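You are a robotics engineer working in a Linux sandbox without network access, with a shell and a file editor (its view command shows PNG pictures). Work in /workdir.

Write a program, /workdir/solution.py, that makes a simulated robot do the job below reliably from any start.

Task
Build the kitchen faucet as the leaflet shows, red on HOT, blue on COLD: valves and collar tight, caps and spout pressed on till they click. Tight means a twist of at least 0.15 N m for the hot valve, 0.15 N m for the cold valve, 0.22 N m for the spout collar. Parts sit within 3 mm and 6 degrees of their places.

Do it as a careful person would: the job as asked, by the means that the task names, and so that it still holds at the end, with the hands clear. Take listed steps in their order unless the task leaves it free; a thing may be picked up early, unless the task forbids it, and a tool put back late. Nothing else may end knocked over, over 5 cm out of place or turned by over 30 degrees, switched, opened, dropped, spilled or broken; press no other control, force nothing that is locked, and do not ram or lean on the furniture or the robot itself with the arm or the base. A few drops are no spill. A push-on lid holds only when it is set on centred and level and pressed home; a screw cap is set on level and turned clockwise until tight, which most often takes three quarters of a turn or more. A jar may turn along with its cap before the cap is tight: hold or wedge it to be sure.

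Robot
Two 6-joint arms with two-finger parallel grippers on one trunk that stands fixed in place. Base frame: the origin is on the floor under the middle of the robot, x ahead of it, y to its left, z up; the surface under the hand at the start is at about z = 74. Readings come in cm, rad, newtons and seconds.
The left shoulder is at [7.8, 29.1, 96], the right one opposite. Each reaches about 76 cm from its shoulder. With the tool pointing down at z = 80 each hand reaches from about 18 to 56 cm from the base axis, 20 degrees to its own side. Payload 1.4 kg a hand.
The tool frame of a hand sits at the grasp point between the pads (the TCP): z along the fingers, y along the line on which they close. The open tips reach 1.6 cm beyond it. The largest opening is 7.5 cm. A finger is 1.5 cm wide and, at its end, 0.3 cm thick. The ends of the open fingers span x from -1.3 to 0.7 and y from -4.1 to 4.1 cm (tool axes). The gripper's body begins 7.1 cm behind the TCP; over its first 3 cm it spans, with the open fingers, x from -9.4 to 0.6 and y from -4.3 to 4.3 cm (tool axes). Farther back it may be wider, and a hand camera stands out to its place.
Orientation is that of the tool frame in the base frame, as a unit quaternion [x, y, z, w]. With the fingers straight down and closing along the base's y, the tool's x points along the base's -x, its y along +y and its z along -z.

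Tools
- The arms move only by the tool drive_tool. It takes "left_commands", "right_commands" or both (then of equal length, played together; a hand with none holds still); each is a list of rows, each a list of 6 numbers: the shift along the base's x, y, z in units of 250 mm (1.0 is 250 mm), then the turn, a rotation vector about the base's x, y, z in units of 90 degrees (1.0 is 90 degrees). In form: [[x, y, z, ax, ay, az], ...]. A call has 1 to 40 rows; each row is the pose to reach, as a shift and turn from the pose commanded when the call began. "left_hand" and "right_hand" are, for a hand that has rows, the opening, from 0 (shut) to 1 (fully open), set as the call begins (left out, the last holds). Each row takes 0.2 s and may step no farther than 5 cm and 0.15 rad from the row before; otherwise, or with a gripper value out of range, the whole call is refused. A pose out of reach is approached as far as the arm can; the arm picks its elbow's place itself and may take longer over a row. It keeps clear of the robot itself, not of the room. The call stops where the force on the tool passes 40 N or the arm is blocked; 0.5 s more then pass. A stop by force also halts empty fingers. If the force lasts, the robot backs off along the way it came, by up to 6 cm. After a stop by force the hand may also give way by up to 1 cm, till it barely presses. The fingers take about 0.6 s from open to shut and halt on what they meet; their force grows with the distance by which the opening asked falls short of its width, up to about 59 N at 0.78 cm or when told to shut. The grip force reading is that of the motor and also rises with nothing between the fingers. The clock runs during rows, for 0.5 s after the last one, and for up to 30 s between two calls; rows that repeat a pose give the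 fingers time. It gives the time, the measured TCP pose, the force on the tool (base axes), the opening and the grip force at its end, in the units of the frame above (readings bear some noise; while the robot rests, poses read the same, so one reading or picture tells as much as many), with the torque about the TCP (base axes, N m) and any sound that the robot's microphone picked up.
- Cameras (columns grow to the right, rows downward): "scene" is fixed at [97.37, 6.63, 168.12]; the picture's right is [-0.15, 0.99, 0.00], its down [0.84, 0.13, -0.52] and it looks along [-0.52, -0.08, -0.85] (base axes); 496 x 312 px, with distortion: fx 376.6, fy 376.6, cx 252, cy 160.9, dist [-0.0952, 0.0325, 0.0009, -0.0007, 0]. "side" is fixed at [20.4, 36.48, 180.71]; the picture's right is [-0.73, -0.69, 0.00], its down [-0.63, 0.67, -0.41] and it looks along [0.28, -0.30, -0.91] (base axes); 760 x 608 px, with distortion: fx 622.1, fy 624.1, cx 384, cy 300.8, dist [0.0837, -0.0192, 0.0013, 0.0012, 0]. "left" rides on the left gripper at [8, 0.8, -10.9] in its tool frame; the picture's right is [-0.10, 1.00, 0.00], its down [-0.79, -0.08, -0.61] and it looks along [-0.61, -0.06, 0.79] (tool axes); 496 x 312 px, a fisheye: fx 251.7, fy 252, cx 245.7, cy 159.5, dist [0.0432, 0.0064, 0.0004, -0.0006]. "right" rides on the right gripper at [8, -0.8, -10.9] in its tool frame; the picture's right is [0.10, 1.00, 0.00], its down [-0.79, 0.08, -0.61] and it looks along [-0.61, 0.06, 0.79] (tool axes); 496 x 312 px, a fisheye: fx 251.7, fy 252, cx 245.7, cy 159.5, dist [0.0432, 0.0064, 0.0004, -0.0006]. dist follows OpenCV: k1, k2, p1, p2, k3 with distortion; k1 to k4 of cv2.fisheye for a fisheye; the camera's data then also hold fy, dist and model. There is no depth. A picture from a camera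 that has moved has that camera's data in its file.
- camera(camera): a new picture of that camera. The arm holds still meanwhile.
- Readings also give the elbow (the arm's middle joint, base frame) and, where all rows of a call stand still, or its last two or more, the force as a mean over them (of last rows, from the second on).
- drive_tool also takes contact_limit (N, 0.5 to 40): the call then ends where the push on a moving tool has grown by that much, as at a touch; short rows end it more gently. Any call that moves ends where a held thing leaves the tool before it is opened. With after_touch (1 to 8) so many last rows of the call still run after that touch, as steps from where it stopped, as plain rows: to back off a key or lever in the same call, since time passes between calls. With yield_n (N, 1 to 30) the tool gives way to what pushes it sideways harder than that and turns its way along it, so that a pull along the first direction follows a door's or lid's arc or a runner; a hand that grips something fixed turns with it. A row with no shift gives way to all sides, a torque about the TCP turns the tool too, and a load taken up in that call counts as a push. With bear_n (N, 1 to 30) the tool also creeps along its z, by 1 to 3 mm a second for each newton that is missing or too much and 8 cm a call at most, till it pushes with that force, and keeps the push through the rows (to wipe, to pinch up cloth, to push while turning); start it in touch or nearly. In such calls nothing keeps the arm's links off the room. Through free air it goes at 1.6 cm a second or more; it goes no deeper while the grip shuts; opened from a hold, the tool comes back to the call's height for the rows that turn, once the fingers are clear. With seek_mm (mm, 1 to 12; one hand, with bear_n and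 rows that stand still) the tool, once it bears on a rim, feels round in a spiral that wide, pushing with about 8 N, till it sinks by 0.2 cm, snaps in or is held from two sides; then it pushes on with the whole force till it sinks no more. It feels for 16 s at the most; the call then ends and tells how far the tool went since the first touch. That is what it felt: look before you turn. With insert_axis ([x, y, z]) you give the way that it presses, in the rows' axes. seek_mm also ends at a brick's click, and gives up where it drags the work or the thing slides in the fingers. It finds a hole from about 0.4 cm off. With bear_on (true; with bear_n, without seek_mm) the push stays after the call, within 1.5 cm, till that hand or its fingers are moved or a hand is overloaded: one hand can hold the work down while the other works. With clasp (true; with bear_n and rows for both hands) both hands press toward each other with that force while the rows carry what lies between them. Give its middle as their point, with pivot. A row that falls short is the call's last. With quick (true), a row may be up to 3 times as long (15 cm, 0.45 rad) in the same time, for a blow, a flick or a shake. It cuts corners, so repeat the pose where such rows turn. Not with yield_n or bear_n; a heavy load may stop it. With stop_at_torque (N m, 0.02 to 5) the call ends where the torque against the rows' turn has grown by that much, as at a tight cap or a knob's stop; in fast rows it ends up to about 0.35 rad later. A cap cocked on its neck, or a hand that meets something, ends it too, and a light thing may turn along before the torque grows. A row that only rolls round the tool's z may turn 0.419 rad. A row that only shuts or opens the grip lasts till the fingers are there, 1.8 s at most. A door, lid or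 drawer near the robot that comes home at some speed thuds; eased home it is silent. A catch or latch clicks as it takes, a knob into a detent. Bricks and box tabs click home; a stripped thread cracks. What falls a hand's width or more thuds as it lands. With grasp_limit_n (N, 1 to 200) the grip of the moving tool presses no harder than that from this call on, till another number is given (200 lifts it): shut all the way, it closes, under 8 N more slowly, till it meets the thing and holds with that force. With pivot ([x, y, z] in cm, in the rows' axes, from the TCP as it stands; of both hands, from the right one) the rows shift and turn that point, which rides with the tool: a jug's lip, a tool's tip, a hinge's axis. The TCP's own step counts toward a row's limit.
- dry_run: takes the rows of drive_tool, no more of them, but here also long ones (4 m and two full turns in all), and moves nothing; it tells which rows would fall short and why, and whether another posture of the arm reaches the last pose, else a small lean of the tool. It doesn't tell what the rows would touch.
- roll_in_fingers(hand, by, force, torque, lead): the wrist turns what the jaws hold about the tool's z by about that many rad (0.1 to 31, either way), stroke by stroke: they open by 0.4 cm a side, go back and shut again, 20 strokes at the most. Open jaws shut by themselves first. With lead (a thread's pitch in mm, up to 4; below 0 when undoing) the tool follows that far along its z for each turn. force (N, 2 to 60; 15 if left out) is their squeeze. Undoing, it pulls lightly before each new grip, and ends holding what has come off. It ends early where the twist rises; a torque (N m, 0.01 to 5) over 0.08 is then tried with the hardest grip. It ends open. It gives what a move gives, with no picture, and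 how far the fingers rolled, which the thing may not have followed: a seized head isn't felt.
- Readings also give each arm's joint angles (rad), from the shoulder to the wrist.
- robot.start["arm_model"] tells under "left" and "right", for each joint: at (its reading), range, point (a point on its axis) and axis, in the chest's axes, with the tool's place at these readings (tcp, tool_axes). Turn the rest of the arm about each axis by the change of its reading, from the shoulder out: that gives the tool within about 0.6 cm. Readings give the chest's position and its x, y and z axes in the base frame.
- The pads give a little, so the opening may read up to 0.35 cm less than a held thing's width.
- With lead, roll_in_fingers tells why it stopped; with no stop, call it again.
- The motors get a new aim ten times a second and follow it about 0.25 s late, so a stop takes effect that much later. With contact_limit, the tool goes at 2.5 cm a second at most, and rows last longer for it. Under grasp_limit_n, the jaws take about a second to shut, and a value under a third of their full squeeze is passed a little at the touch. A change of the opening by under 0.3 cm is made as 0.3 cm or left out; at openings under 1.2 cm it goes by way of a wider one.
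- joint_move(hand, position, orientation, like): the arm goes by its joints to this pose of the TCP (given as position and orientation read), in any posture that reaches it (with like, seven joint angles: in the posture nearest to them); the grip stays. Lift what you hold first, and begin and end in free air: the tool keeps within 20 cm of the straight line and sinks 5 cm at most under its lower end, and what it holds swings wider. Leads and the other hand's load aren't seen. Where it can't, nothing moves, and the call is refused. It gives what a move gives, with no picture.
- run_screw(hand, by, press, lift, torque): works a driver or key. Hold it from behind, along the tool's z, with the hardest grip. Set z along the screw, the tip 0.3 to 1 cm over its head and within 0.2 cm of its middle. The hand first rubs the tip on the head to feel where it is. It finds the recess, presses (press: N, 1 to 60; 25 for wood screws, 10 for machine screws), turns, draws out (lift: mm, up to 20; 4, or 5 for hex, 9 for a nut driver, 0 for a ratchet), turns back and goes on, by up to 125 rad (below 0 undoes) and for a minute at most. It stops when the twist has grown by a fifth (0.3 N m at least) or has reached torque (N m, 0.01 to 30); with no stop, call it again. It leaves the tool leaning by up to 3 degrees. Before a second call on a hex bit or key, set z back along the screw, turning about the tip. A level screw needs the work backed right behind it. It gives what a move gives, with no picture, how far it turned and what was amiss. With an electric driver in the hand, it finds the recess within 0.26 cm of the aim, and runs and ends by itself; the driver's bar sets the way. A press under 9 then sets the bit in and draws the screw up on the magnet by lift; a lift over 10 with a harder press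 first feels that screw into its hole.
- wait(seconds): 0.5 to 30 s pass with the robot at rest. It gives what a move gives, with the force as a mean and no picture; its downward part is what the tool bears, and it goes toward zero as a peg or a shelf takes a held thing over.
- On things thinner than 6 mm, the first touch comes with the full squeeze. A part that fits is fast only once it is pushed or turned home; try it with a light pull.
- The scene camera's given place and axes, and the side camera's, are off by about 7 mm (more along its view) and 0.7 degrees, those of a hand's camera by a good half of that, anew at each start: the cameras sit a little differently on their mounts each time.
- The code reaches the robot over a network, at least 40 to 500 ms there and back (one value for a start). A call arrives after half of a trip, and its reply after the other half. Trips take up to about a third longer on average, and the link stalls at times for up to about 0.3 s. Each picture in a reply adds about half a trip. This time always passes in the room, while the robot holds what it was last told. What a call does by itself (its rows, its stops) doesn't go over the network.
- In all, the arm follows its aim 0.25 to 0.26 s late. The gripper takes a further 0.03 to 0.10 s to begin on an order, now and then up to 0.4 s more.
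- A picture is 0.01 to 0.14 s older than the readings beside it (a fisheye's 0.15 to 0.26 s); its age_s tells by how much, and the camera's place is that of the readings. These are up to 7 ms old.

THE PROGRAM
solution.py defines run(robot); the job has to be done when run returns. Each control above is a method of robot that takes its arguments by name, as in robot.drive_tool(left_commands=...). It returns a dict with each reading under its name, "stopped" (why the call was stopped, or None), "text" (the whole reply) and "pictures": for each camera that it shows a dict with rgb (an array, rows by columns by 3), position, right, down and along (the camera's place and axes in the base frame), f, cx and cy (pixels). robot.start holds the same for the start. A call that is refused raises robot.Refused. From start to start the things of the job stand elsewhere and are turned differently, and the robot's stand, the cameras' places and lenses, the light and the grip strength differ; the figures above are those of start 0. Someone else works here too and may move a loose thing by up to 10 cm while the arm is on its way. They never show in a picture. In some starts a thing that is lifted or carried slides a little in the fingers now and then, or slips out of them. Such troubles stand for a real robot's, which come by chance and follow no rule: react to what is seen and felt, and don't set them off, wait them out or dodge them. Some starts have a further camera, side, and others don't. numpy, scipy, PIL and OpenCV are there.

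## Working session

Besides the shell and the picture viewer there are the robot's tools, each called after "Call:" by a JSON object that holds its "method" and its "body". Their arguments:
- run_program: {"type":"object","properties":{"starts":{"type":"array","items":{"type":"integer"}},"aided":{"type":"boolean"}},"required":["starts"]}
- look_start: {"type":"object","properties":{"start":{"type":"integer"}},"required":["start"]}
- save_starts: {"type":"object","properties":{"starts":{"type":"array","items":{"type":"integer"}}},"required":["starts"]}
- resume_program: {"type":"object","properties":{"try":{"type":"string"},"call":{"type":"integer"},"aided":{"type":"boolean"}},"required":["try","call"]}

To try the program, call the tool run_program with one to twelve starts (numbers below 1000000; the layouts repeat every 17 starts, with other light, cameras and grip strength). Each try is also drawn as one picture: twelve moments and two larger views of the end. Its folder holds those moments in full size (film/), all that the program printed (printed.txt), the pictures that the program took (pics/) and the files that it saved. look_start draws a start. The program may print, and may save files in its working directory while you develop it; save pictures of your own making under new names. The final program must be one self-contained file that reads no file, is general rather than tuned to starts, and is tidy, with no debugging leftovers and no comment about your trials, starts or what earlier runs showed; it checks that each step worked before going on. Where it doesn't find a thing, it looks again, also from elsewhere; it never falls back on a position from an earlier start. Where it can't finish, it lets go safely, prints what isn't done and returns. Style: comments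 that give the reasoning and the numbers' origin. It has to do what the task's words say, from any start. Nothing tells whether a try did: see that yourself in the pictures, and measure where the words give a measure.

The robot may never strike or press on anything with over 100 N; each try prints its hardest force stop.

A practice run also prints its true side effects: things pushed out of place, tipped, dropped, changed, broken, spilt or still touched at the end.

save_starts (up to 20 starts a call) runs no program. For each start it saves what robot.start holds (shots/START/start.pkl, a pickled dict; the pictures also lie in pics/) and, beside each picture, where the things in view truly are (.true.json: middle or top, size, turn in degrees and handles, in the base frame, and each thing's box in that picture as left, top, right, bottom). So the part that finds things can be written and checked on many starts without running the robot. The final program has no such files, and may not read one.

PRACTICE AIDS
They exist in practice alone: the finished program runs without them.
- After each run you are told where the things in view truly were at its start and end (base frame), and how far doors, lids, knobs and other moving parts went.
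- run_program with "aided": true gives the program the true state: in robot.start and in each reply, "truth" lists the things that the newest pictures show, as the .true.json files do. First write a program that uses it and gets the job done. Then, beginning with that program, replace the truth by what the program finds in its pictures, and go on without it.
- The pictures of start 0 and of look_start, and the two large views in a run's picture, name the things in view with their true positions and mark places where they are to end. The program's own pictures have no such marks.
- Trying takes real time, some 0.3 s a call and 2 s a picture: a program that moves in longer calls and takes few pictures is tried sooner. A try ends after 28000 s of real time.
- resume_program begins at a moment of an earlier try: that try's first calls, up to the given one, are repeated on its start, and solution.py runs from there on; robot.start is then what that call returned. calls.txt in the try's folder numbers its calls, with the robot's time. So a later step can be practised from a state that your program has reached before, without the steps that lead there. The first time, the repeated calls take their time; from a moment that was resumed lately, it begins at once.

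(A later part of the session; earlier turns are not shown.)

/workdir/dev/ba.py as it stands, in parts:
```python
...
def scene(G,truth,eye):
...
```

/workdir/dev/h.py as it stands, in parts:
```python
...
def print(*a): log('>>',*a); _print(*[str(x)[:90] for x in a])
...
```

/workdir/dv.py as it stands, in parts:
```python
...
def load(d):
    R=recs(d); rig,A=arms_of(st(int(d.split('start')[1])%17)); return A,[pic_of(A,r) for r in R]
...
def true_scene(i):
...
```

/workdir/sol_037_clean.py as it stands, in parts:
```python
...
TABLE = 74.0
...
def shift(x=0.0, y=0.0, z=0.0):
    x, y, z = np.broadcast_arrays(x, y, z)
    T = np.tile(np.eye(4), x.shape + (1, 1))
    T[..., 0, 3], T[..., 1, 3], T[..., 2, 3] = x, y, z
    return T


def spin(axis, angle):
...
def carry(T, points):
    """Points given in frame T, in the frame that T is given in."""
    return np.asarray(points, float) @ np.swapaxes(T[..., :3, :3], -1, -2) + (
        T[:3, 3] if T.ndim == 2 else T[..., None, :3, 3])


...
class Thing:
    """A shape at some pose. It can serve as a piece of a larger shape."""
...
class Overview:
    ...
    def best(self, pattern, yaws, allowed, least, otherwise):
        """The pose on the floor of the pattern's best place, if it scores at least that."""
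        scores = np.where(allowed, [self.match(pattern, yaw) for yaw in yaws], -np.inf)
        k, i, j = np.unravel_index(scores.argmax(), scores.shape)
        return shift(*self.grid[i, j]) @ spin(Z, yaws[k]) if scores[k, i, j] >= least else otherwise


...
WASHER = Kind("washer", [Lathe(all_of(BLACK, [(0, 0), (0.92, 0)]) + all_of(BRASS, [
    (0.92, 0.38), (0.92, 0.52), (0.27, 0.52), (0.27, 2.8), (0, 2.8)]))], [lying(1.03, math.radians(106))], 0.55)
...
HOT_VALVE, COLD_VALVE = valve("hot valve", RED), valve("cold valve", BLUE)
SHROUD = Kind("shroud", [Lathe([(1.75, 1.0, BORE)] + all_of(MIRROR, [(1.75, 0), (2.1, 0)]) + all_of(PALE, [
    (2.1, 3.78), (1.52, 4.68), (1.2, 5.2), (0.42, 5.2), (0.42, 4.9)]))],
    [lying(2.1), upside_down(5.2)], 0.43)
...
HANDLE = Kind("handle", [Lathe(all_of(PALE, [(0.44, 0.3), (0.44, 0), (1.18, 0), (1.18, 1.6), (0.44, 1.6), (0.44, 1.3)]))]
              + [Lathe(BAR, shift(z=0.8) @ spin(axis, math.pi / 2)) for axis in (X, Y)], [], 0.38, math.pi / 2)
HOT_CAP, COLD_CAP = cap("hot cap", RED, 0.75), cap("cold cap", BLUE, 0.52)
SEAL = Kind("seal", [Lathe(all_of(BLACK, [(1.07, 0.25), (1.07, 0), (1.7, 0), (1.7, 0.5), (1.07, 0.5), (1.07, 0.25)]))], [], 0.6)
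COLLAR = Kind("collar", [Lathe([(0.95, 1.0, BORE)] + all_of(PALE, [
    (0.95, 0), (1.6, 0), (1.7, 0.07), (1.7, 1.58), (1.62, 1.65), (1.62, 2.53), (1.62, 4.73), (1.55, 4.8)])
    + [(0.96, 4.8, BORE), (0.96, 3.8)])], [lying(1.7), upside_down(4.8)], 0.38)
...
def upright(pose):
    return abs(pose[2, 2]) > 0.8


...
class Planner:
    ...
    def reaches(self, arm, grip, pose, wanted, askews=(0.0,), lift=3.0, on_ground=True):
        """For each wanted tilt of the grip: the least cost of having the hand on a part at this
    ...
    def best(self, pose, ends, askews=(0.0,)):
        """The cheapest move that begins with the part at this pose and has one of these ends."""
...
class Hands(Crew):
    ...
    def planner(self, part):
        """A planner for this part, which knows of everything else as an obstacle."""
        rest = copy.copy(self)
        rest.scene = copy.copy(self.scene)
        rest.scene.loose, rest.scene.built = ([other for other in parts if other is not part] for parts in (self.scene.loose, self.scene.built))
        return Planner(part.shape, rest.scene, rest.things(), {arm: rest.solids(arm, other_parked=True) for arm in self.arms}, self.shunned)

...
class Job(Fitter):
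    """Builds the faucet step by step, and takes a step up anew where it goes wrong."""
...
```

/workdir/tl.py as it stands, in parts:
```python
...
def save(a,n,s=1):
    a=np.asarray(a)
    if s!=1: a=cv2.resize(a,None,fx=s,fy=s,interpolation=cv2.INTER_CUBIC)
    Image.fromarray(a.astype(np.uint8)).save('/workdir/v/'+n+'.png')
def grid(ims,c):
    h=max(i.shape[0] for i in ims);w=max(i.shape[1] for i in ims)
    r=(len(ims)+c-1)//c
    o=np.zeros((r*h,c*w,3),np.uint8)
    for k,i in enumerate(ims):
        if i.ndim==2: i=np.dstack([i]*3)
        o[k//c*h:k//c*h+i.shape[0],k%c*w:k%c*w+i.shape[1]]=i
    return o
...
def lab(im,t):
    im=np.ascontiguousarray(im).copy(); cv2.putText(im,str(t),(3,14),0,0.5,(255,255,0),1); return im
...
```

View /workdir/v/s.png

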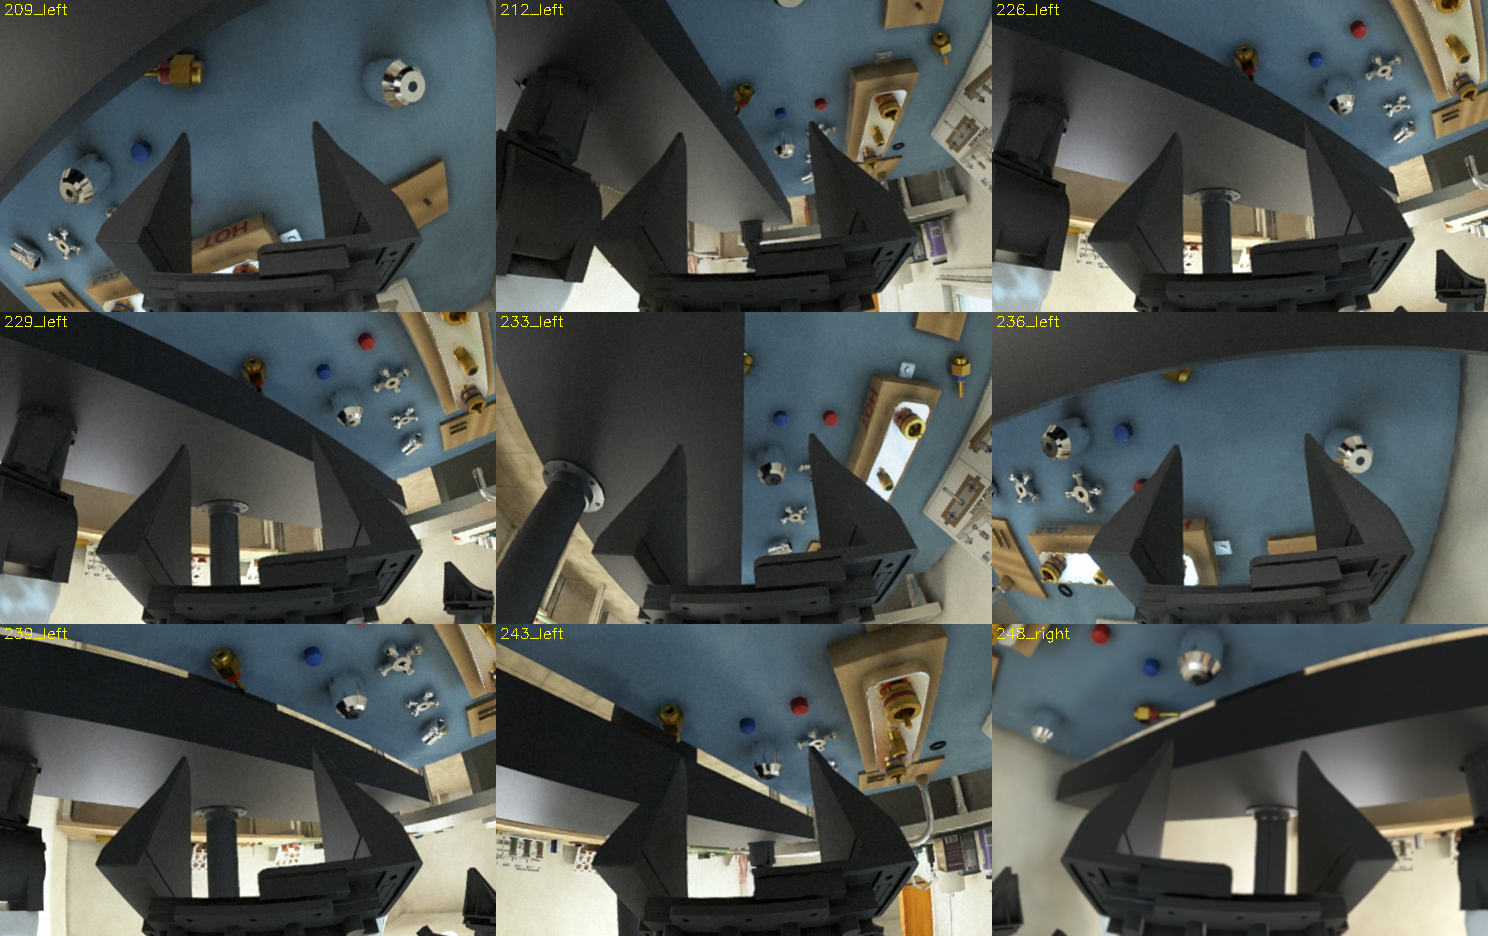

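```bash
cd /workdir; cat dev/p7.py; cat dev/par.sh
```

```text
from dv import *
# the hard cases of p6 anew
OUT=pickle.load(open('/workdir/v/p6_0.pkl','rb'))+pickle.load(open('/workdir/v/p6_1.pkl','rb'))
def case(i,k,pose):
    S,A=true_scene(i); j=Job.__new__(Job); j.arms=list(A.values()); j.rig=j.arms[0].rig; j.scene=S; j.unseen=[]; j.shunned=[]; j.daring=0
    for step in STEPS[:k+1]:
        S.loose.remove(j.candidates(step)[0])
        if step is not STEPS[k]: S.built.append(Thing(step.kind,j.goal(step,step.seated)))
    q=Thing(step.kind,pose); S.loose.append(q); return j,q,step
if __name__=='__main__':
  for i,k,pose,c in OUT:
    if c>12 and i in eval(sys.argv[1]):
        j,q,step=case(i,k,pose); m=j.next_move(q,step)
        line=f"{i} {step.name} {np.round(q.middle-(*FAU[i],74),1)} {'up' if upright(q.pose) else 'lying'} cost {m.cost:.1f} risk {m.risk:.1f}"
        for _ in range(3):
            if m.risk>7:
                t0=time.time(); r,a,st,w=j.planner(q).shove(q)
                line+=f' | shove {r:.1f} {w} {time.time()-t0:.0f}s'
                if r>min(25,m.risk-3): break
                q.pose=frame(w)@q.pose; m=j.next_move(q,step); line+=f' -> {m.cost:.1f}/{m.risk:.1f}'
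        print(line,flush=True)
(OMP_NUM_THREADS=1 python3 - "range(0,${2:-12},2)" < dev/$1.py > /tmp/a.txt 2>&1 &  OMP_NUM_THREADS=1 python3 - "range(1,${2:-12},2)" < dev/$1.py > /tmp/b.txt 2>&1; wait); cat /tmp/a.txt /tmp/b.txt
```

```bash
cd /workdir && cat src/20_arm.py; sed -n 1,170p src/10_geo.py | grep -n -A12 "def pointing\|def solve_joints\|def joint_errors"
```

```text
# ------------------------------------------------------------------ moving an arm

FULL_OPENING = 7.5
EMPTY = 0.12      # fingers that shut closer than this hold nothing
# Set-up errors of an arm, as one vector: joint zero offsets (degrees), sag of the joints
# under the arm's weight (degrees at full lever), shift (cm) and turn (degrees) of its camera.
OFFSETS, SAG, CAMERA_SHIFT, CAMERA_TURN = slice(0, 6), slice(6, 10), slice(10, 13), slice(13, 16)
ERROR_SPREAD = np.r_[[1.5] * 6, [0.4] * 4, 0.25, 0.25, 0.45, [0.4] * 3]


def joint_errors(q, errors):
    """True minus read joint angles."""
    upper = q[..., 1]
    fore = upper + q[..., 2] - math.pi / 2
    hand = fore + q[..., 3] - math.pi / 2
    # Horizontal levers (cm) of the three links, weighted by the mass that each joint bears.
    r1, r2, r3 = UPPER_ARM * np.sin(upper), 24.5 * np.cos(fore) + 6 * np.sin(fore), -12 * np.sin(hand)
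    load = np.stack([(r1 + 0.7 * r2 + 0.3 * r3) / 30, (r2 + 0.5 * r3) / 25, r3 / 12,
                     np.cos(q[..., 4]) * np.cos(hand)], -1)
    degrees = errors[OFFSETS] + np.zeros_like(q)
    degrees[..., 1:5] += errors[SAG] * load
    return np.radians(degrees)


class Setback(Exception):
    """Something didn't go as planned, and the step has to be taken up anew."""


def heard(reply, sound):
    return any("heard" in line and sound in line for line in reply["text"].splitlines())


class Rig:
    """Makes the robot's calls and keeps its latest readings."""

    def __init__(self, robot):
        self.robot, self.readings = robot, robot.start
        self.clicks = 0          # how often a part has been heard to click home
        self.pops = []           # where the moving hand was when one was heard to come loose
        self.berth = 0.0         # extra room (cm) between the arms, once the robot has found them too close

    def call(self, name, **arguments):
        try:
            reply = getattr(self.robot, name)(**arguments)
        except self.robot.Refused as refusal:
            raise Setback(f"a call was refused: {refusal}") from refusal
        if "clock" in reply:
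            self.readings = reply
        self.clicks += heard(reply, "snap") or heard(reply, "click")
        self.berth = min(self.berth + 1.0 * ("meet the other arm" in reply["text"]), 3.0)
        return reply


class Arm:
    """One arm. Its methods take and give true poses; the readings' errors are dealt with here."""

    def __init__(self, rig, name):
        self.rig, self.name, self.side = rig, name, SIDES[name]
        self.errors, self.fingertips = np.zeros(len(ERROR_SPREAD)), None
        self.aim = self.read_pose()          # the pose last commanded, as the robot reckons it
        self.opening = self.width
        self.held = self.grip = None         # the part in the hand, with its pose in the tool frame, and how it is held
        self.slipped = False                 # whether that part has been felt to leave it
        camera = rig.robot.start["pictures"][name]
        axes = np.array([camera["right"], camera["down"], camera["along"]], float).T
        self.given_mount = inverse(self.aim) @ frame(camera["position"], Rotation.from_matrix(axes).as_rotvec())

    def reading(self, what):
        return self.rig.readings[f"{self.name}_{what}"]

    def read_pose(self):
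        return frame(self.reading("position"), Rotation.from_quat(self.reading("orientation")).as_rotvec())

    def to_true(self, T):
        q = solve_joints(self.side, T)[0]
        return forward(self.side, q + joint_errors(q, self.errors))

    def to_read(self, T):
        q = solve_joints(self.side, T)[0]
        return forward(self.side, q - joint_errors(q, self.errors))

    @property
    def pose(self):
        return self.to_true(self.read_pose())

    @property
    def mount(self):
        """The camera's pose in the tool frame."""
        return self.given_mount @ frame(self.errors[CAMERA_SHIFT], np.radians(self.errors[CAMERA_TURN]))

    @property
    def width(self):
        return self.reading("gripper_width")

    def holding(self):
        """The held part, where it is in the room."""
        return Thing(self.held.shape, self.pose @ self.held.pose)

    def room(self, T):
        """How far (rad) poses are from the arm's limits; 10 cm of stretch count as one rad."""
        q, stretch = solve_joints(self.side, T)
        q = q - joint_errors(q, self.errors)
        inside = np.minimum(q - JOINT_RANGE[:, 0], JOINT_RANGE[:, 1] - q).min(-1)
        return np.minimum(inside, stretch / 10)

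    def rows(self, poses):
        steps = (place_of(poses) - place_of(self.aim)) / 25
        return np.c_[steps, rotvec_between(self.aim, poses) / (math.pi / 2)].tolist()

    def send(self, poses, opening=None, **how):
        """One drive_tool call through these read poses. Tells whether it got to the last."""
        how[f"{self.name}_commands"] = self.rows(poses)
        if opening is not None:
            self.opening = min(opening, FULL_OPENING)
            how[f"{self.name}_hand"] = self.opening / FULL_OPENING
        reply = self.rig.call("drive_tool", **how)
        if self.held is not None and "left the tool" in (reply["stopped"] or ""):
            self.slipped = True
        if heard(reply, "pop"):
            self.rig.pops.append(place_of(self.pose))
        # After a stop or a pose out of reach, the robot goes on from where it is.
        self.aim = self.read_pose() if reply["stopped"] or "out of reach" in reply["text"] else poses[-1]
        return not reply["stopped"] and distance(place_of(self.aim), place_of(poses[-1])) < 1.0

    def drive(self, goals, step=3.0, turn=0.12, rest=0, **how):
        """Go through the true poses in straight lines, by step cm and turn rad a row at most."""
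        poses, last = [], self.aim
        for goal in self.to_read(np.reshape(goals, (-1, 4, 4))):
            way, about = place_of(goal) - place_of(last), rotvec_between(last, goal)
            count = max(1, math.ceil(max(np.linalg.norm(way) / step, np.linalg.norm(about) / turn)))
            poses += [moved(last, way * k / count, about * k / count) for k in range(1, count + 1)]
            last = goal
        poses = np.array(poses + [last] * rest)
        while len(poses):
            # A row's turn is counted from the call's start, so keep that under half a turn.
            too_far = np.linalg.norm(rotvec_between(self.aim, poses[:40]), axis=1) > 2.8
            count = int(np.argmax(too_far)) if too_far.any() else 40
            if not self.send(poses[:count], **how):
                return False
            poses = poses[count:]
        return True

    def hold_still(self, rows, **how):
        return self.send(np.tile(self.aim, (rows, 1, 1)), **how)

    def nudge(self, way, about=(0.0, 0.0, 0.0), **how):
        """Move from the commanded pose, so that the joints' lag is kept as it is."""
        return self.drive(moved(self.to_true(self.aim), way, about), **how)

    def catch_up(self, goal, **how):
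        """In free air the hand rests near its aim. If it doesn't, as after a stop, it is sent the rest of the way."""
        if distance(place_of(self.aim), place_of(self.read_pose())) < 0.55 or np.linalg.norm(self.reading("force")) > 8:
            return True
        self.aim = self.read_pose()
        return self.drive(goal, **how)

    def settle(self, goal, within=0.06):
        """Take out the millimetres by which the sticking joints rest off their aim, sideways
        above all. Tells whether the hand is then at the goal, or something holds it off."""
        for _ in range(6):
            way, about = place_of(goal) - place_of(self.pose), rotvec_between(self.pose, goal)
            if np.linalg.norm(way * [1, 1, 0.4]) < within or distance(place_of(self.aim), place_of(self.read_pose())) > 0.9:
                break
            self.nudge(0.6 * way, 0.6 * about * (np.linalg.norm(about) > 0.015))
        return distance(place_of(self.pose), place_of(goal)) < 0.3
113:def pointing(azimuth, tilt):
114-    """Tool with its fingers down, leaning by tilt toward azimuth, camera on the other side."""
115-    return spin(Z, azimuth) @ spin(Y, -np.asarray(tilt, float)) @ DOWN
116-
117-
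118-# ------------------------------------------------------------------ arm geometry
119-# Lengths and ranges are those of robot.start["arm_model"], without its dummy joint.
120-
121-SIDES = {"left": 1.0, "right": -1.0}
122-JOINT_RANGE = np.array([[-2.583, 3.019], [-1.536, 2.059], [0.035, 3.054],
123-                        [-1.536, 1.536], [0.035, 3.107], [-2.059, 2.059]])
124-UPPER_ARM, FOREARM, FOREARM_BEND = 26.4, math.hypot(24.5, 6.0), math.atan2(6.0, 24.5)
125-WRIST_LINK = 7.4
--
153:def solve_joints(side, T):
154-    """Elbow-up joint angles for tool pose T, and how many cm the arm could still stretch."""
155-    wrist = place_of(T) - T[..., :3, :3] @ WRIST_TO_TCP - arm_base(side)
156-    azimuth = np.arctan2(wrist[..., 1], wrist[..., 0])
157-    hand = spin(Z, -azimuth) @ T @ DOWN
158-    yaw = -np.arcsin(np.clip(hand[..., 1, 2], -1, 1))
159-    pitch = np.arctan2(hand[..., 0, 2], hand[..., 2, 2])
160-    rest = spin(X, -yaw) @ spin(Y, -pitch) @ hand
161-    roll = np.arctan2(rest[..., 1, 0], rest[..., 0, 0])
162-    out = np.hypot(wrist[..., 0], wrist[..., 1]) - 2.0 + WRIST_LINK * np.sin(pitch)
163-    up = wrist[..., 2] + WRIST_LINK * np.cos(pitch)
164-    span = np.hypot(out, up)
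165-    bend = np.arccos(np.clip((span ** 2 - UPPER_ARM ** 2 - FOREARM ** 2) / (2 * UPPER_ARM * FOREARM), -1, 1))
```

```bash
cd /workdir && cat > dev/q1.py <<'E'
from dv import *
# pick risk near the shelf for each kind, in an otherwise clear scene
def bare(i=1):
    S,A=true_scene(i); j=Job.__new__(Job); j.arms=list(A.values()); j.rig=j.arms[0].rig; j.scene=S; j.unseen=[]; j.shunned=[]; j.daring=0; S.loose=[]; return j
def risk(j,q):
    P=j.planner(q); best=(np.inf,)
    ask=(0.0,) if upright(q.pose) else np.radians([0,15,-15,30,-30])
    for arm,grip in P.ways:
        c,T=P.reaches(arm,grip,q.pose,~P.handling.barred[grip],ask); k=c.argmin()
        if c[k]<best[0]: best=(c[k],arm.name[0],P.handling.grips.index(grip))
    return best
if __name__=='__main__':
  j=bare()
  for ki,kind in enumerate([WASHER,HOT_VALVE,SHROUD,HANDLE,HOT_CAP,SEAL,COLLAR]):
    if ki not in eval(sys.argv[1]): continue
    for ri,rest in enumerate(kind.rests):
      for yaw in ([0] if upright(rest) else [0,60,120,180]):
        line=f'{kind.name:12} rest {ri} {"up " if upright(rest) else "lie"} yaw {yaw:3}'
        for y in (0,15,28):
            line+=' |'
            for x in (15,17,18.5,20,22):
                T=spin(Z,math.radians(yaw))@rest; m=carry(T,kind.middle); q=Thing(kind,shift(x-m[0],y-m[1],TABLE)@T); j.scene.loose=[q]
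                line+=f' {min(risk(j,q)[0],99):4.1f}'
        print(line,flush=True)
E
time sh dev/par.sh q1 7
```

```text
washer       rest 0 up  yaw   0 | 40.3  9.2  0.1  0.1  0.0 | 40.2  9.1  0.0  0.0  0.0 | 40.2  9.1  0.0  0.0  0.0
washer       rest 1 lie yaw   0 | 99.0  5.5  3.8  2.2  0.6 | 99.0  5.4  3.5  2.1  0.5 | 99.0  5.4  3.5  2.1  0.5
washer       rest 1 lie yaw  60 | 99.0 99.0  5.9  2.0  0.6 | 99.0 99.0  5.8  2.6  0.7 | 99.0 99.0  5.7  2.5  0.5
washer       rest 1 lie yaw 120 | 99.0 99.0  5.6  1.9  0.5 | 99.0 99.0  4.2  0.7  0.5 | 99.0 99.0  4.2  0.7  0.5
washer       rest 1 lie yaw 180 | 99.0  4.7  3.2  0.9  0.5 | 99.0  4.6  3.1  0.9  0.5 | 99.0  4.6  3.0  0.8  0.5
shroud       rest 0 up  yaw   0 | 49.3 10.0  0.1  0.1  0.1 | 49.3 10.0  0.0  0.0  0.0 | 49.2 10.0  0.0  0.0  0.0
shroud       rest 1 lie yaw   0 | 99.0 99.0  0.3  0.1  0.1 | 99.0 99.0  0.2  0.0  0.0 | 99.0 99.0  0.2  0.0  0.0
shroud       rest 1 lie yaw  60 | 99.0 99.0 99.0  1.1  0.3 | 99.0 99.0 99.0  1.0  0.2 | 99.0 99.0 99.0  0.9  0.1
shroud       rest 1 lie yaw 120 | 99.0 99.0 10.8  1.0  0.3 | 99.0 99.0 10.3  0.8  0.0 | 99.0 99.0 10.3  0.8  0.0
shroud       rest 1 lie yaw 180 | 99.0  5.7  0.1  0.1  0.1 | 99.0  5.6  0.1  0.0  0.0 | 99.0  5.6  0.0  0.0  0.0
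shroud       rest 2 up  yaw   0 | 59.0 23.1  0.1  0.1  0.1 | 58.9 23.1  0.0  0.0  0.0 | 58.9 23.0  0.0  0.0  0.0
hot cap      rest 0 up  yaw   0 | 33.6  4.9  0.7  0.5  0.1 | 33.6  4.8  0.7  0.1  0.0 | 33.5  4.8  0.6  0.1  0.0
hot cap      rest 1 lie yaw   0 | 99.0  4.5  3.0  0.8  0.4 | 99.0  4.4  2.8  0.7  0.4 | 99.0  4.4  2.8  0.7  0.3
hot cap      rest 1 lie yaw  60 | 99.0 99.0  5.2  1.6  0.4 | 99.0 99.0  5.1  1.4  0.5 | 99.0 99.0  5.0  1.3  0.4
hot cap      rest 1 lie yaw 120 | 99.0 99.0  5.8  1.8  0.4 | 99.0 99.0  5.6  0.7  0.3 | 99.0 99.0  5.6  0.7  0.4
hot cap      rest 1 lie yaw 180 | 99.0  5.6  3.0  1.0  0.4 | 99.0  5.5  2.8  1.0  0.4 | 99.0  5.5  2.8  0.9  0.3
hot cap      rest 2 up  yaw   0 | 39.0  7.9  4.0  1.0  0.4 | 38.9  7.8  3.9  0.5  0.3 | 38.9  7.8  3.9  0.5  0.3
collar       rest 0 up  yaw   0 | 78.3 35.6  0.1  0.1  0.0 | 78.2 35.4  0.0  0.0  0.0 | 78.2 35.4  0.0  0.0  0.0
collar       rest 1 lie yaw   0 | 11.5  0.4  0.3  0.1  0.1 | 11.5  0.4  0.3  0.0  0.0 | 11.5  0.3  0.2  0.0  0.0
collar       rest 1 lie yaw  60 | 99.0  9.1  1.2  0.4  0.0 | 99.0  9.0  1.1  0.1  0.0 | 99.0  8.9  1.1  0.1  0.0
collar       rest 1 lie yaw 120 | 99.0  9.1  1.2  0.4  0.1 | 99.0  9.0  1.1  0.3  0.0 | 99.0  8.9  1.1  0.2  0.0
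collar       rest 1 lie yaw 180 | 99.0 10.1  2.2  0.3  0.1 | 99.0 10.1  2.1  0.3  0.0 | 99.0 10.0  2.1  0.2  0.0
collar       rest 2 up  yaw   0 | 31.9  5.6  0.5  0.3  0.1 | 31.8  5.5  0.5  0.1  0.0 | 31.8  5.5  0.5  0.1  0.0
hot valve    rest 0 up  yaw   0 | 31.3  6.2  0.1  0.1  0.0 | 31.3  6.2  0.0  0.0  0.0 | 31.2  6.1  0.0  0.0  0.0
hot valve    rest 1 lie yaw   0 |  7.1  1.6  0.5  0.1  0.1 |  7.1  1.6  0.5  0.0  0.0 |  7.0  1.5  0.4  0.0  0.0
hot valve    rest 1 lie yaw  60 | 99.0  6.1  0.9  0.5  0.0 | 99.0  6.1  0.9  0.3  0.0 | 99.0  6.0  0.8  0.3  0.0
hot valve    rest 1 lie yaw 120 | 99.0  6.6  2.4  0.7  0.0 | 99.0  6.5  1.5  0.2  0.0 | 99.0  6.5  1.5  0.2  0.0
hot valve    rest 1 lie yaw 180 |  7.5  1.6  0.5  0.1  0.1 |  7.5  1.6  0.5  0.0  0.0 |  7.4  1.5  0.5  0.0  0.0
handle       rest 0 up  yaw   0 | 39.3  8.2  4.3  2.3  0.7 | 39.3  8.2  3.5  2.1  0.7 | 39.2  8.1  4.2  2.2  0.6
seal         rest 0 up  yaw   0 | 99.0 99.0 74.6 20.4  0.1 | 99.0 99.0 73.2 14.7  0.2 | 99.0 99.0 74.8 21.1  0.3
real	0m41.573s
user	1m1.206s
sys	0m1.972s
```

```bash
cd /workdir && ls runs/037_start115/pics | grep png | sed 's/.png//' | tr '\n' ' ' | cut -c1-3500; echo; cat runs/037_start115/printed.txt
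```

```text
000_left 000_right 000_scene 000_side 005_left 009_left 012_left 016_left 020_left 023_left 028_right 032_right 036_right 040_right 043_right 047_right 051_right 055_right 058_right 062_right 066_right 069_right 073_right 077_right 082_left 085_left 089_left 093_left 096_left 1007_right 1009_left 100_left 1012_right 1014_left 1032_right 1034_left 1039_right 103_left 1042_right 1045_right 1048_right 1051_right 1054_right 1057_right 1060_right 1063_right 1066_right 1070_left 1073_left 1078_left 107_left 1099_right 1102_right 1106_right 1116_right 1118_left 111_left 1121_right 1123_left 1140_right 1142_left 1147_right 114_left 1150_right 1153_right 1156_right 1160_right 1168_right 1170_left 1173_right 1175_left 1191_right 1193_left 1198_right 119_left 1201_right 129_left 131_right 134_left 136_right 155_left 157_right 163_left 166_left 171_left 180_left 182_right 185_left 187_right 209_left 211_right 216_right 219_right 224_right 252_left 255_left 260_left 271_left 273_right 276_left 278_right 300_left 302_right 385_left 388_left 392_left 397_right 400_right 403_right 408_left 412_left 415_left 418_left 422_left 444_right 447_right 452_right 460_right 462_left 465_right 467_left 470_right 472_left 516_right 518_left 521_left 524_right 526_left 529_left 547_right 549_left 555_right 558_right 561_right 564_right 567_right 570_right 573_right 576_right 579_right 583_right 587_left 590_left 594_left 616_right 619_right 623_right 634_right 636_left 639_right 641_left 671_right 673_left 679_right 682_right 685_right 688_right 691_right 694_right 697_right 700_right 703_right 706_right 709_right 713_right 717_left 720_left 723_left 727_right 730_right 733_right 736_right 740_right 743_right 746_right 749_right 752_right 755_right 758_right 761_right 764_right 767_right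 770_right 773_right 777_right 780_right 783_right 786_right 789_right 793_left 796_left 799_left 802_left 805_left 808_left 811_left 815_left 818_left 821_left 824_left 828_right 831_right 834_right 837_right 840_right 843_right 847_right 850_right 853_right 856_right 859_right 862_right 865_right 868_right 871_right 874_right 877_right 880_right 884_right 887_right 890_right 893_right 896_right 900_left 903_left 906_left 909_left 912_left 915_left 918_left 921_left 924_left 928_left 931_left 934_left 937_left 940_left 944_right 947_right 950_right 953_right 956_right 960_right 992_right 995_right 999_right 

Setback: the cold valve doesn't show where it should
Setback: the cold valve isn't where it was
Setback: the cold valve doesn't sit well
Setback: the cold valve doesn't sit well
Setback: the cold valve doesn't sit well
Setback: the cold valve doesn't sit well
Setback: the cold valve doesn't sit well
Giving up: it went wrong too often
Not done: cold valve, hot shroud, cold shroud, hot handle, cold handle, hot cap, cold cap, seal, collar, spout
```

View /workdir/runs/037_start115/film.png

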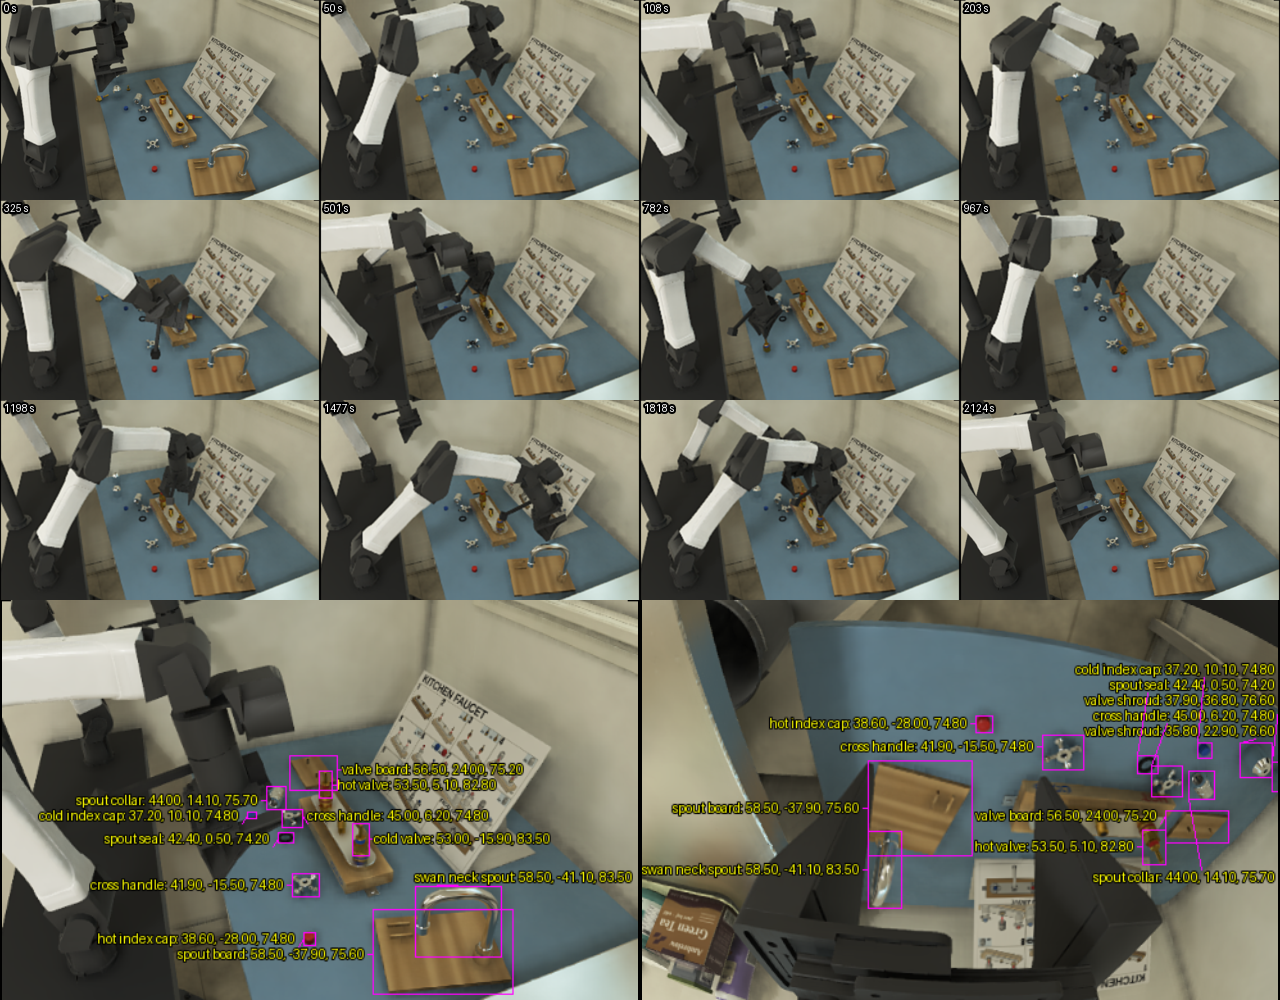

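```bash
cd /workdir && python3 - <<E
from tl import *
import cv2,json,numpy as np
def z(n,pt=(53.5,-15.15,81.5),h=42,size=300):
    im=cv2.imread(f'runs/037_start115/pics/{n}.png')[:,:,::-1].copy(); c=json.load(open(f'runs/037_start115/pics/{n}.json'))
    R=np.array([c['right'],c['down'],c['along']]); v=R@(np.array(pt)-c['position']); th=np.arctan2(np.hypot(*v[:2]),v[2]); uv=np.array([c['cx'],c['cy']])+252*th*(1+.043*th*th)*v[:2]/np.hypot(*v[:2])
    s=size/2/h; M=np.array([[s,0,size/2-s*uv[0]],[0,s,size/2-s*uv[1]]]); return lab(cv2.warpAffine(im,M,(size,size),flags=cv2.INTER_CUBIC),n)
L='185_left 187_right 209_left 211_right 216_right 219_right 460_right 462_left 465_right 467_left 470_right 472_left 516_right 518_left 521_left 524_right 526_left 529_left 547_right 549_left 555_right 558_right 561_right 564_right'.split()
save(grid([z(n) for n in L],6),'s')
E
```

```text
(no output)
```

View /workdir/v/s.png

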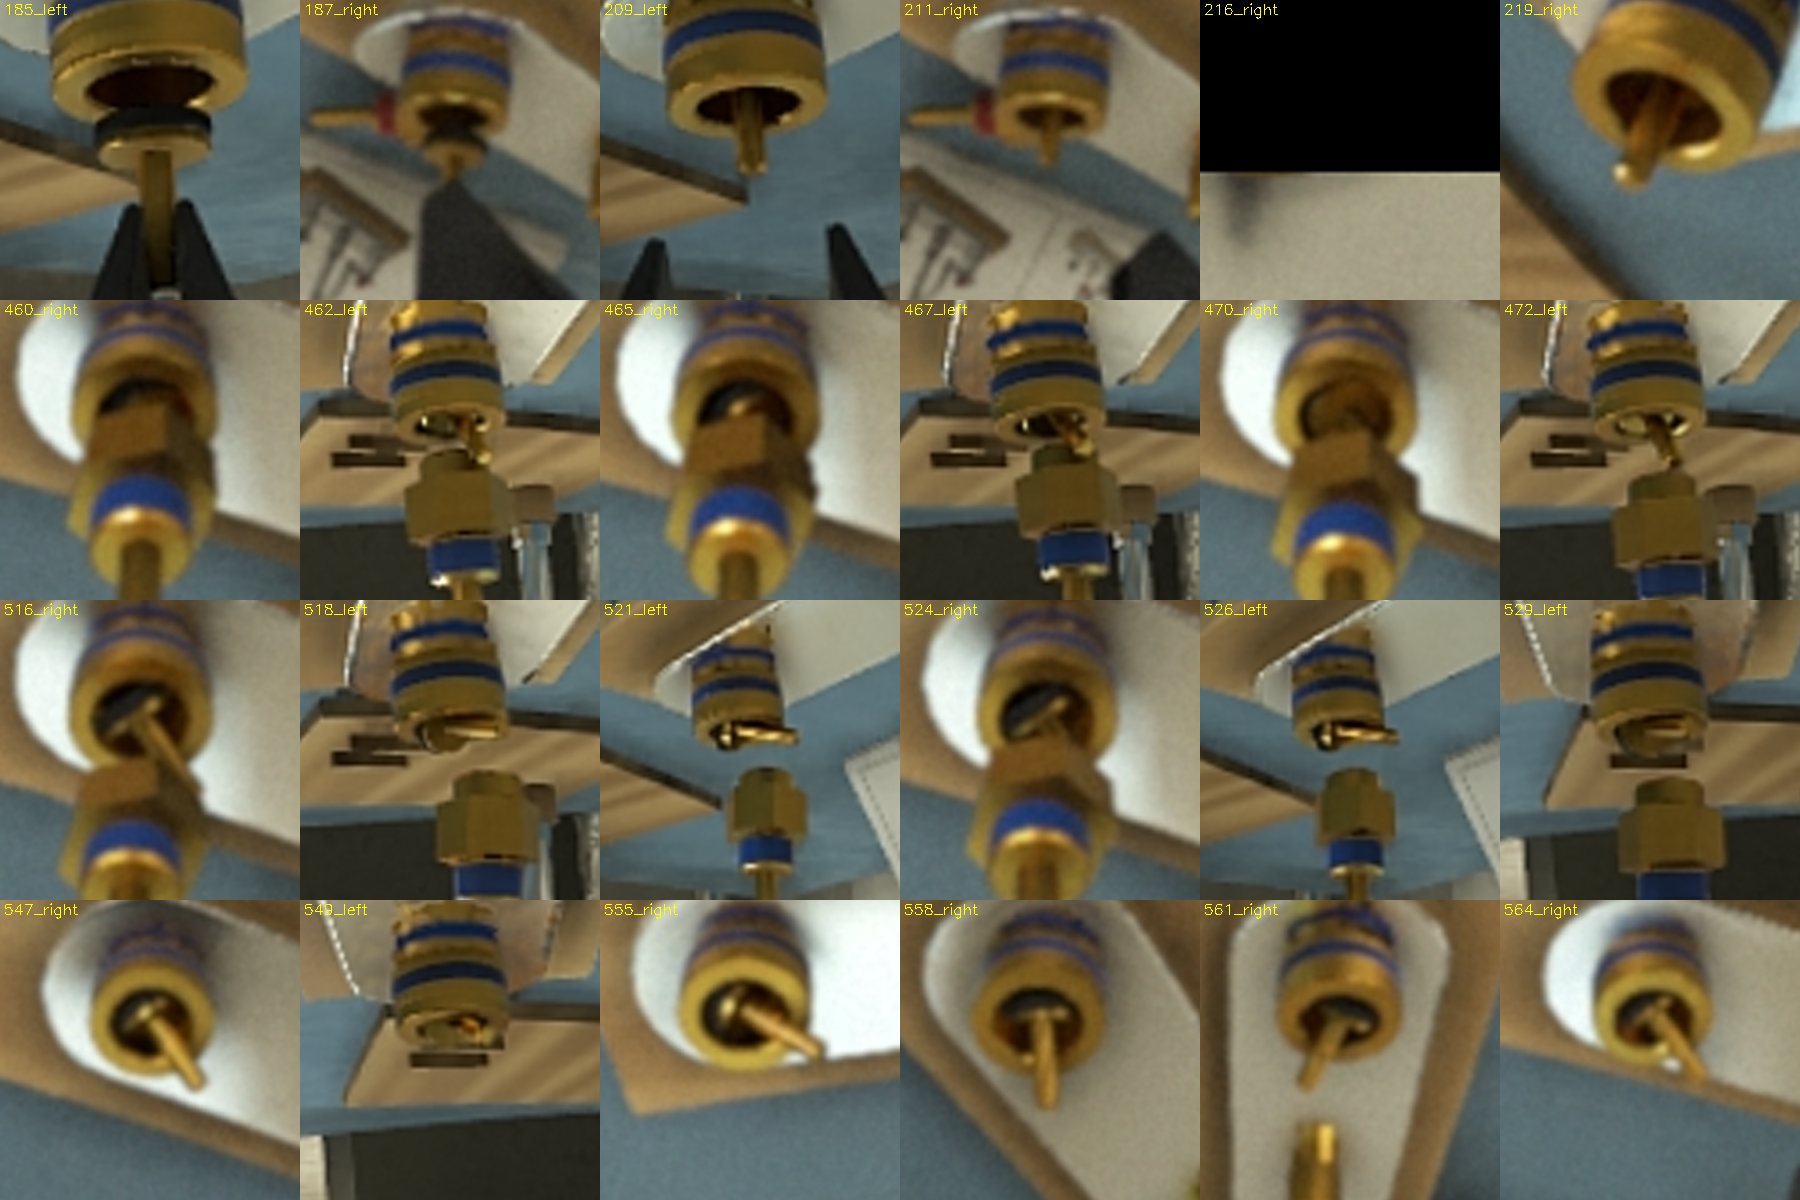

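```bash
cd /workdir && python3 - <<E
from tl import *
import cv2,json
L=['422_left','444_right','447_right','452_right','460_right','462_left','465_right','467_left','470_right','472_left','516_right','518_left']
ims=[lab(cv2.imread(f'runs/037_start115/pics/{n}.png')[:,:,::-1].copy(),n) for n in L]
save(grid(ims,3),'s')
for n in L: print(n,json.load(open(f'runs/037_start115/pics/{n}.json'))['position'])
E
```

```text
422_left [33.32, 30.78, 92.58]
444_right [27.97, -24.4, 94.68]
447_right [22.09, -4.75, 91.01]
452_right [22.42, -22.7, 91.89]
460_right [43.77, -19.37, 97.81]
462_left [48.33, 9.92, 88.6]
465_right [43.84, -19.24, 97.53]
467_left [48.35, 9.91, 88.6]
470_right [43.6, -19.22, 98.35]
472_left [48.36, 9.91, 88.6]
516_right [43.85, -19.32, 98.35]
518_left [48.37, 9.9, 88.56]
```

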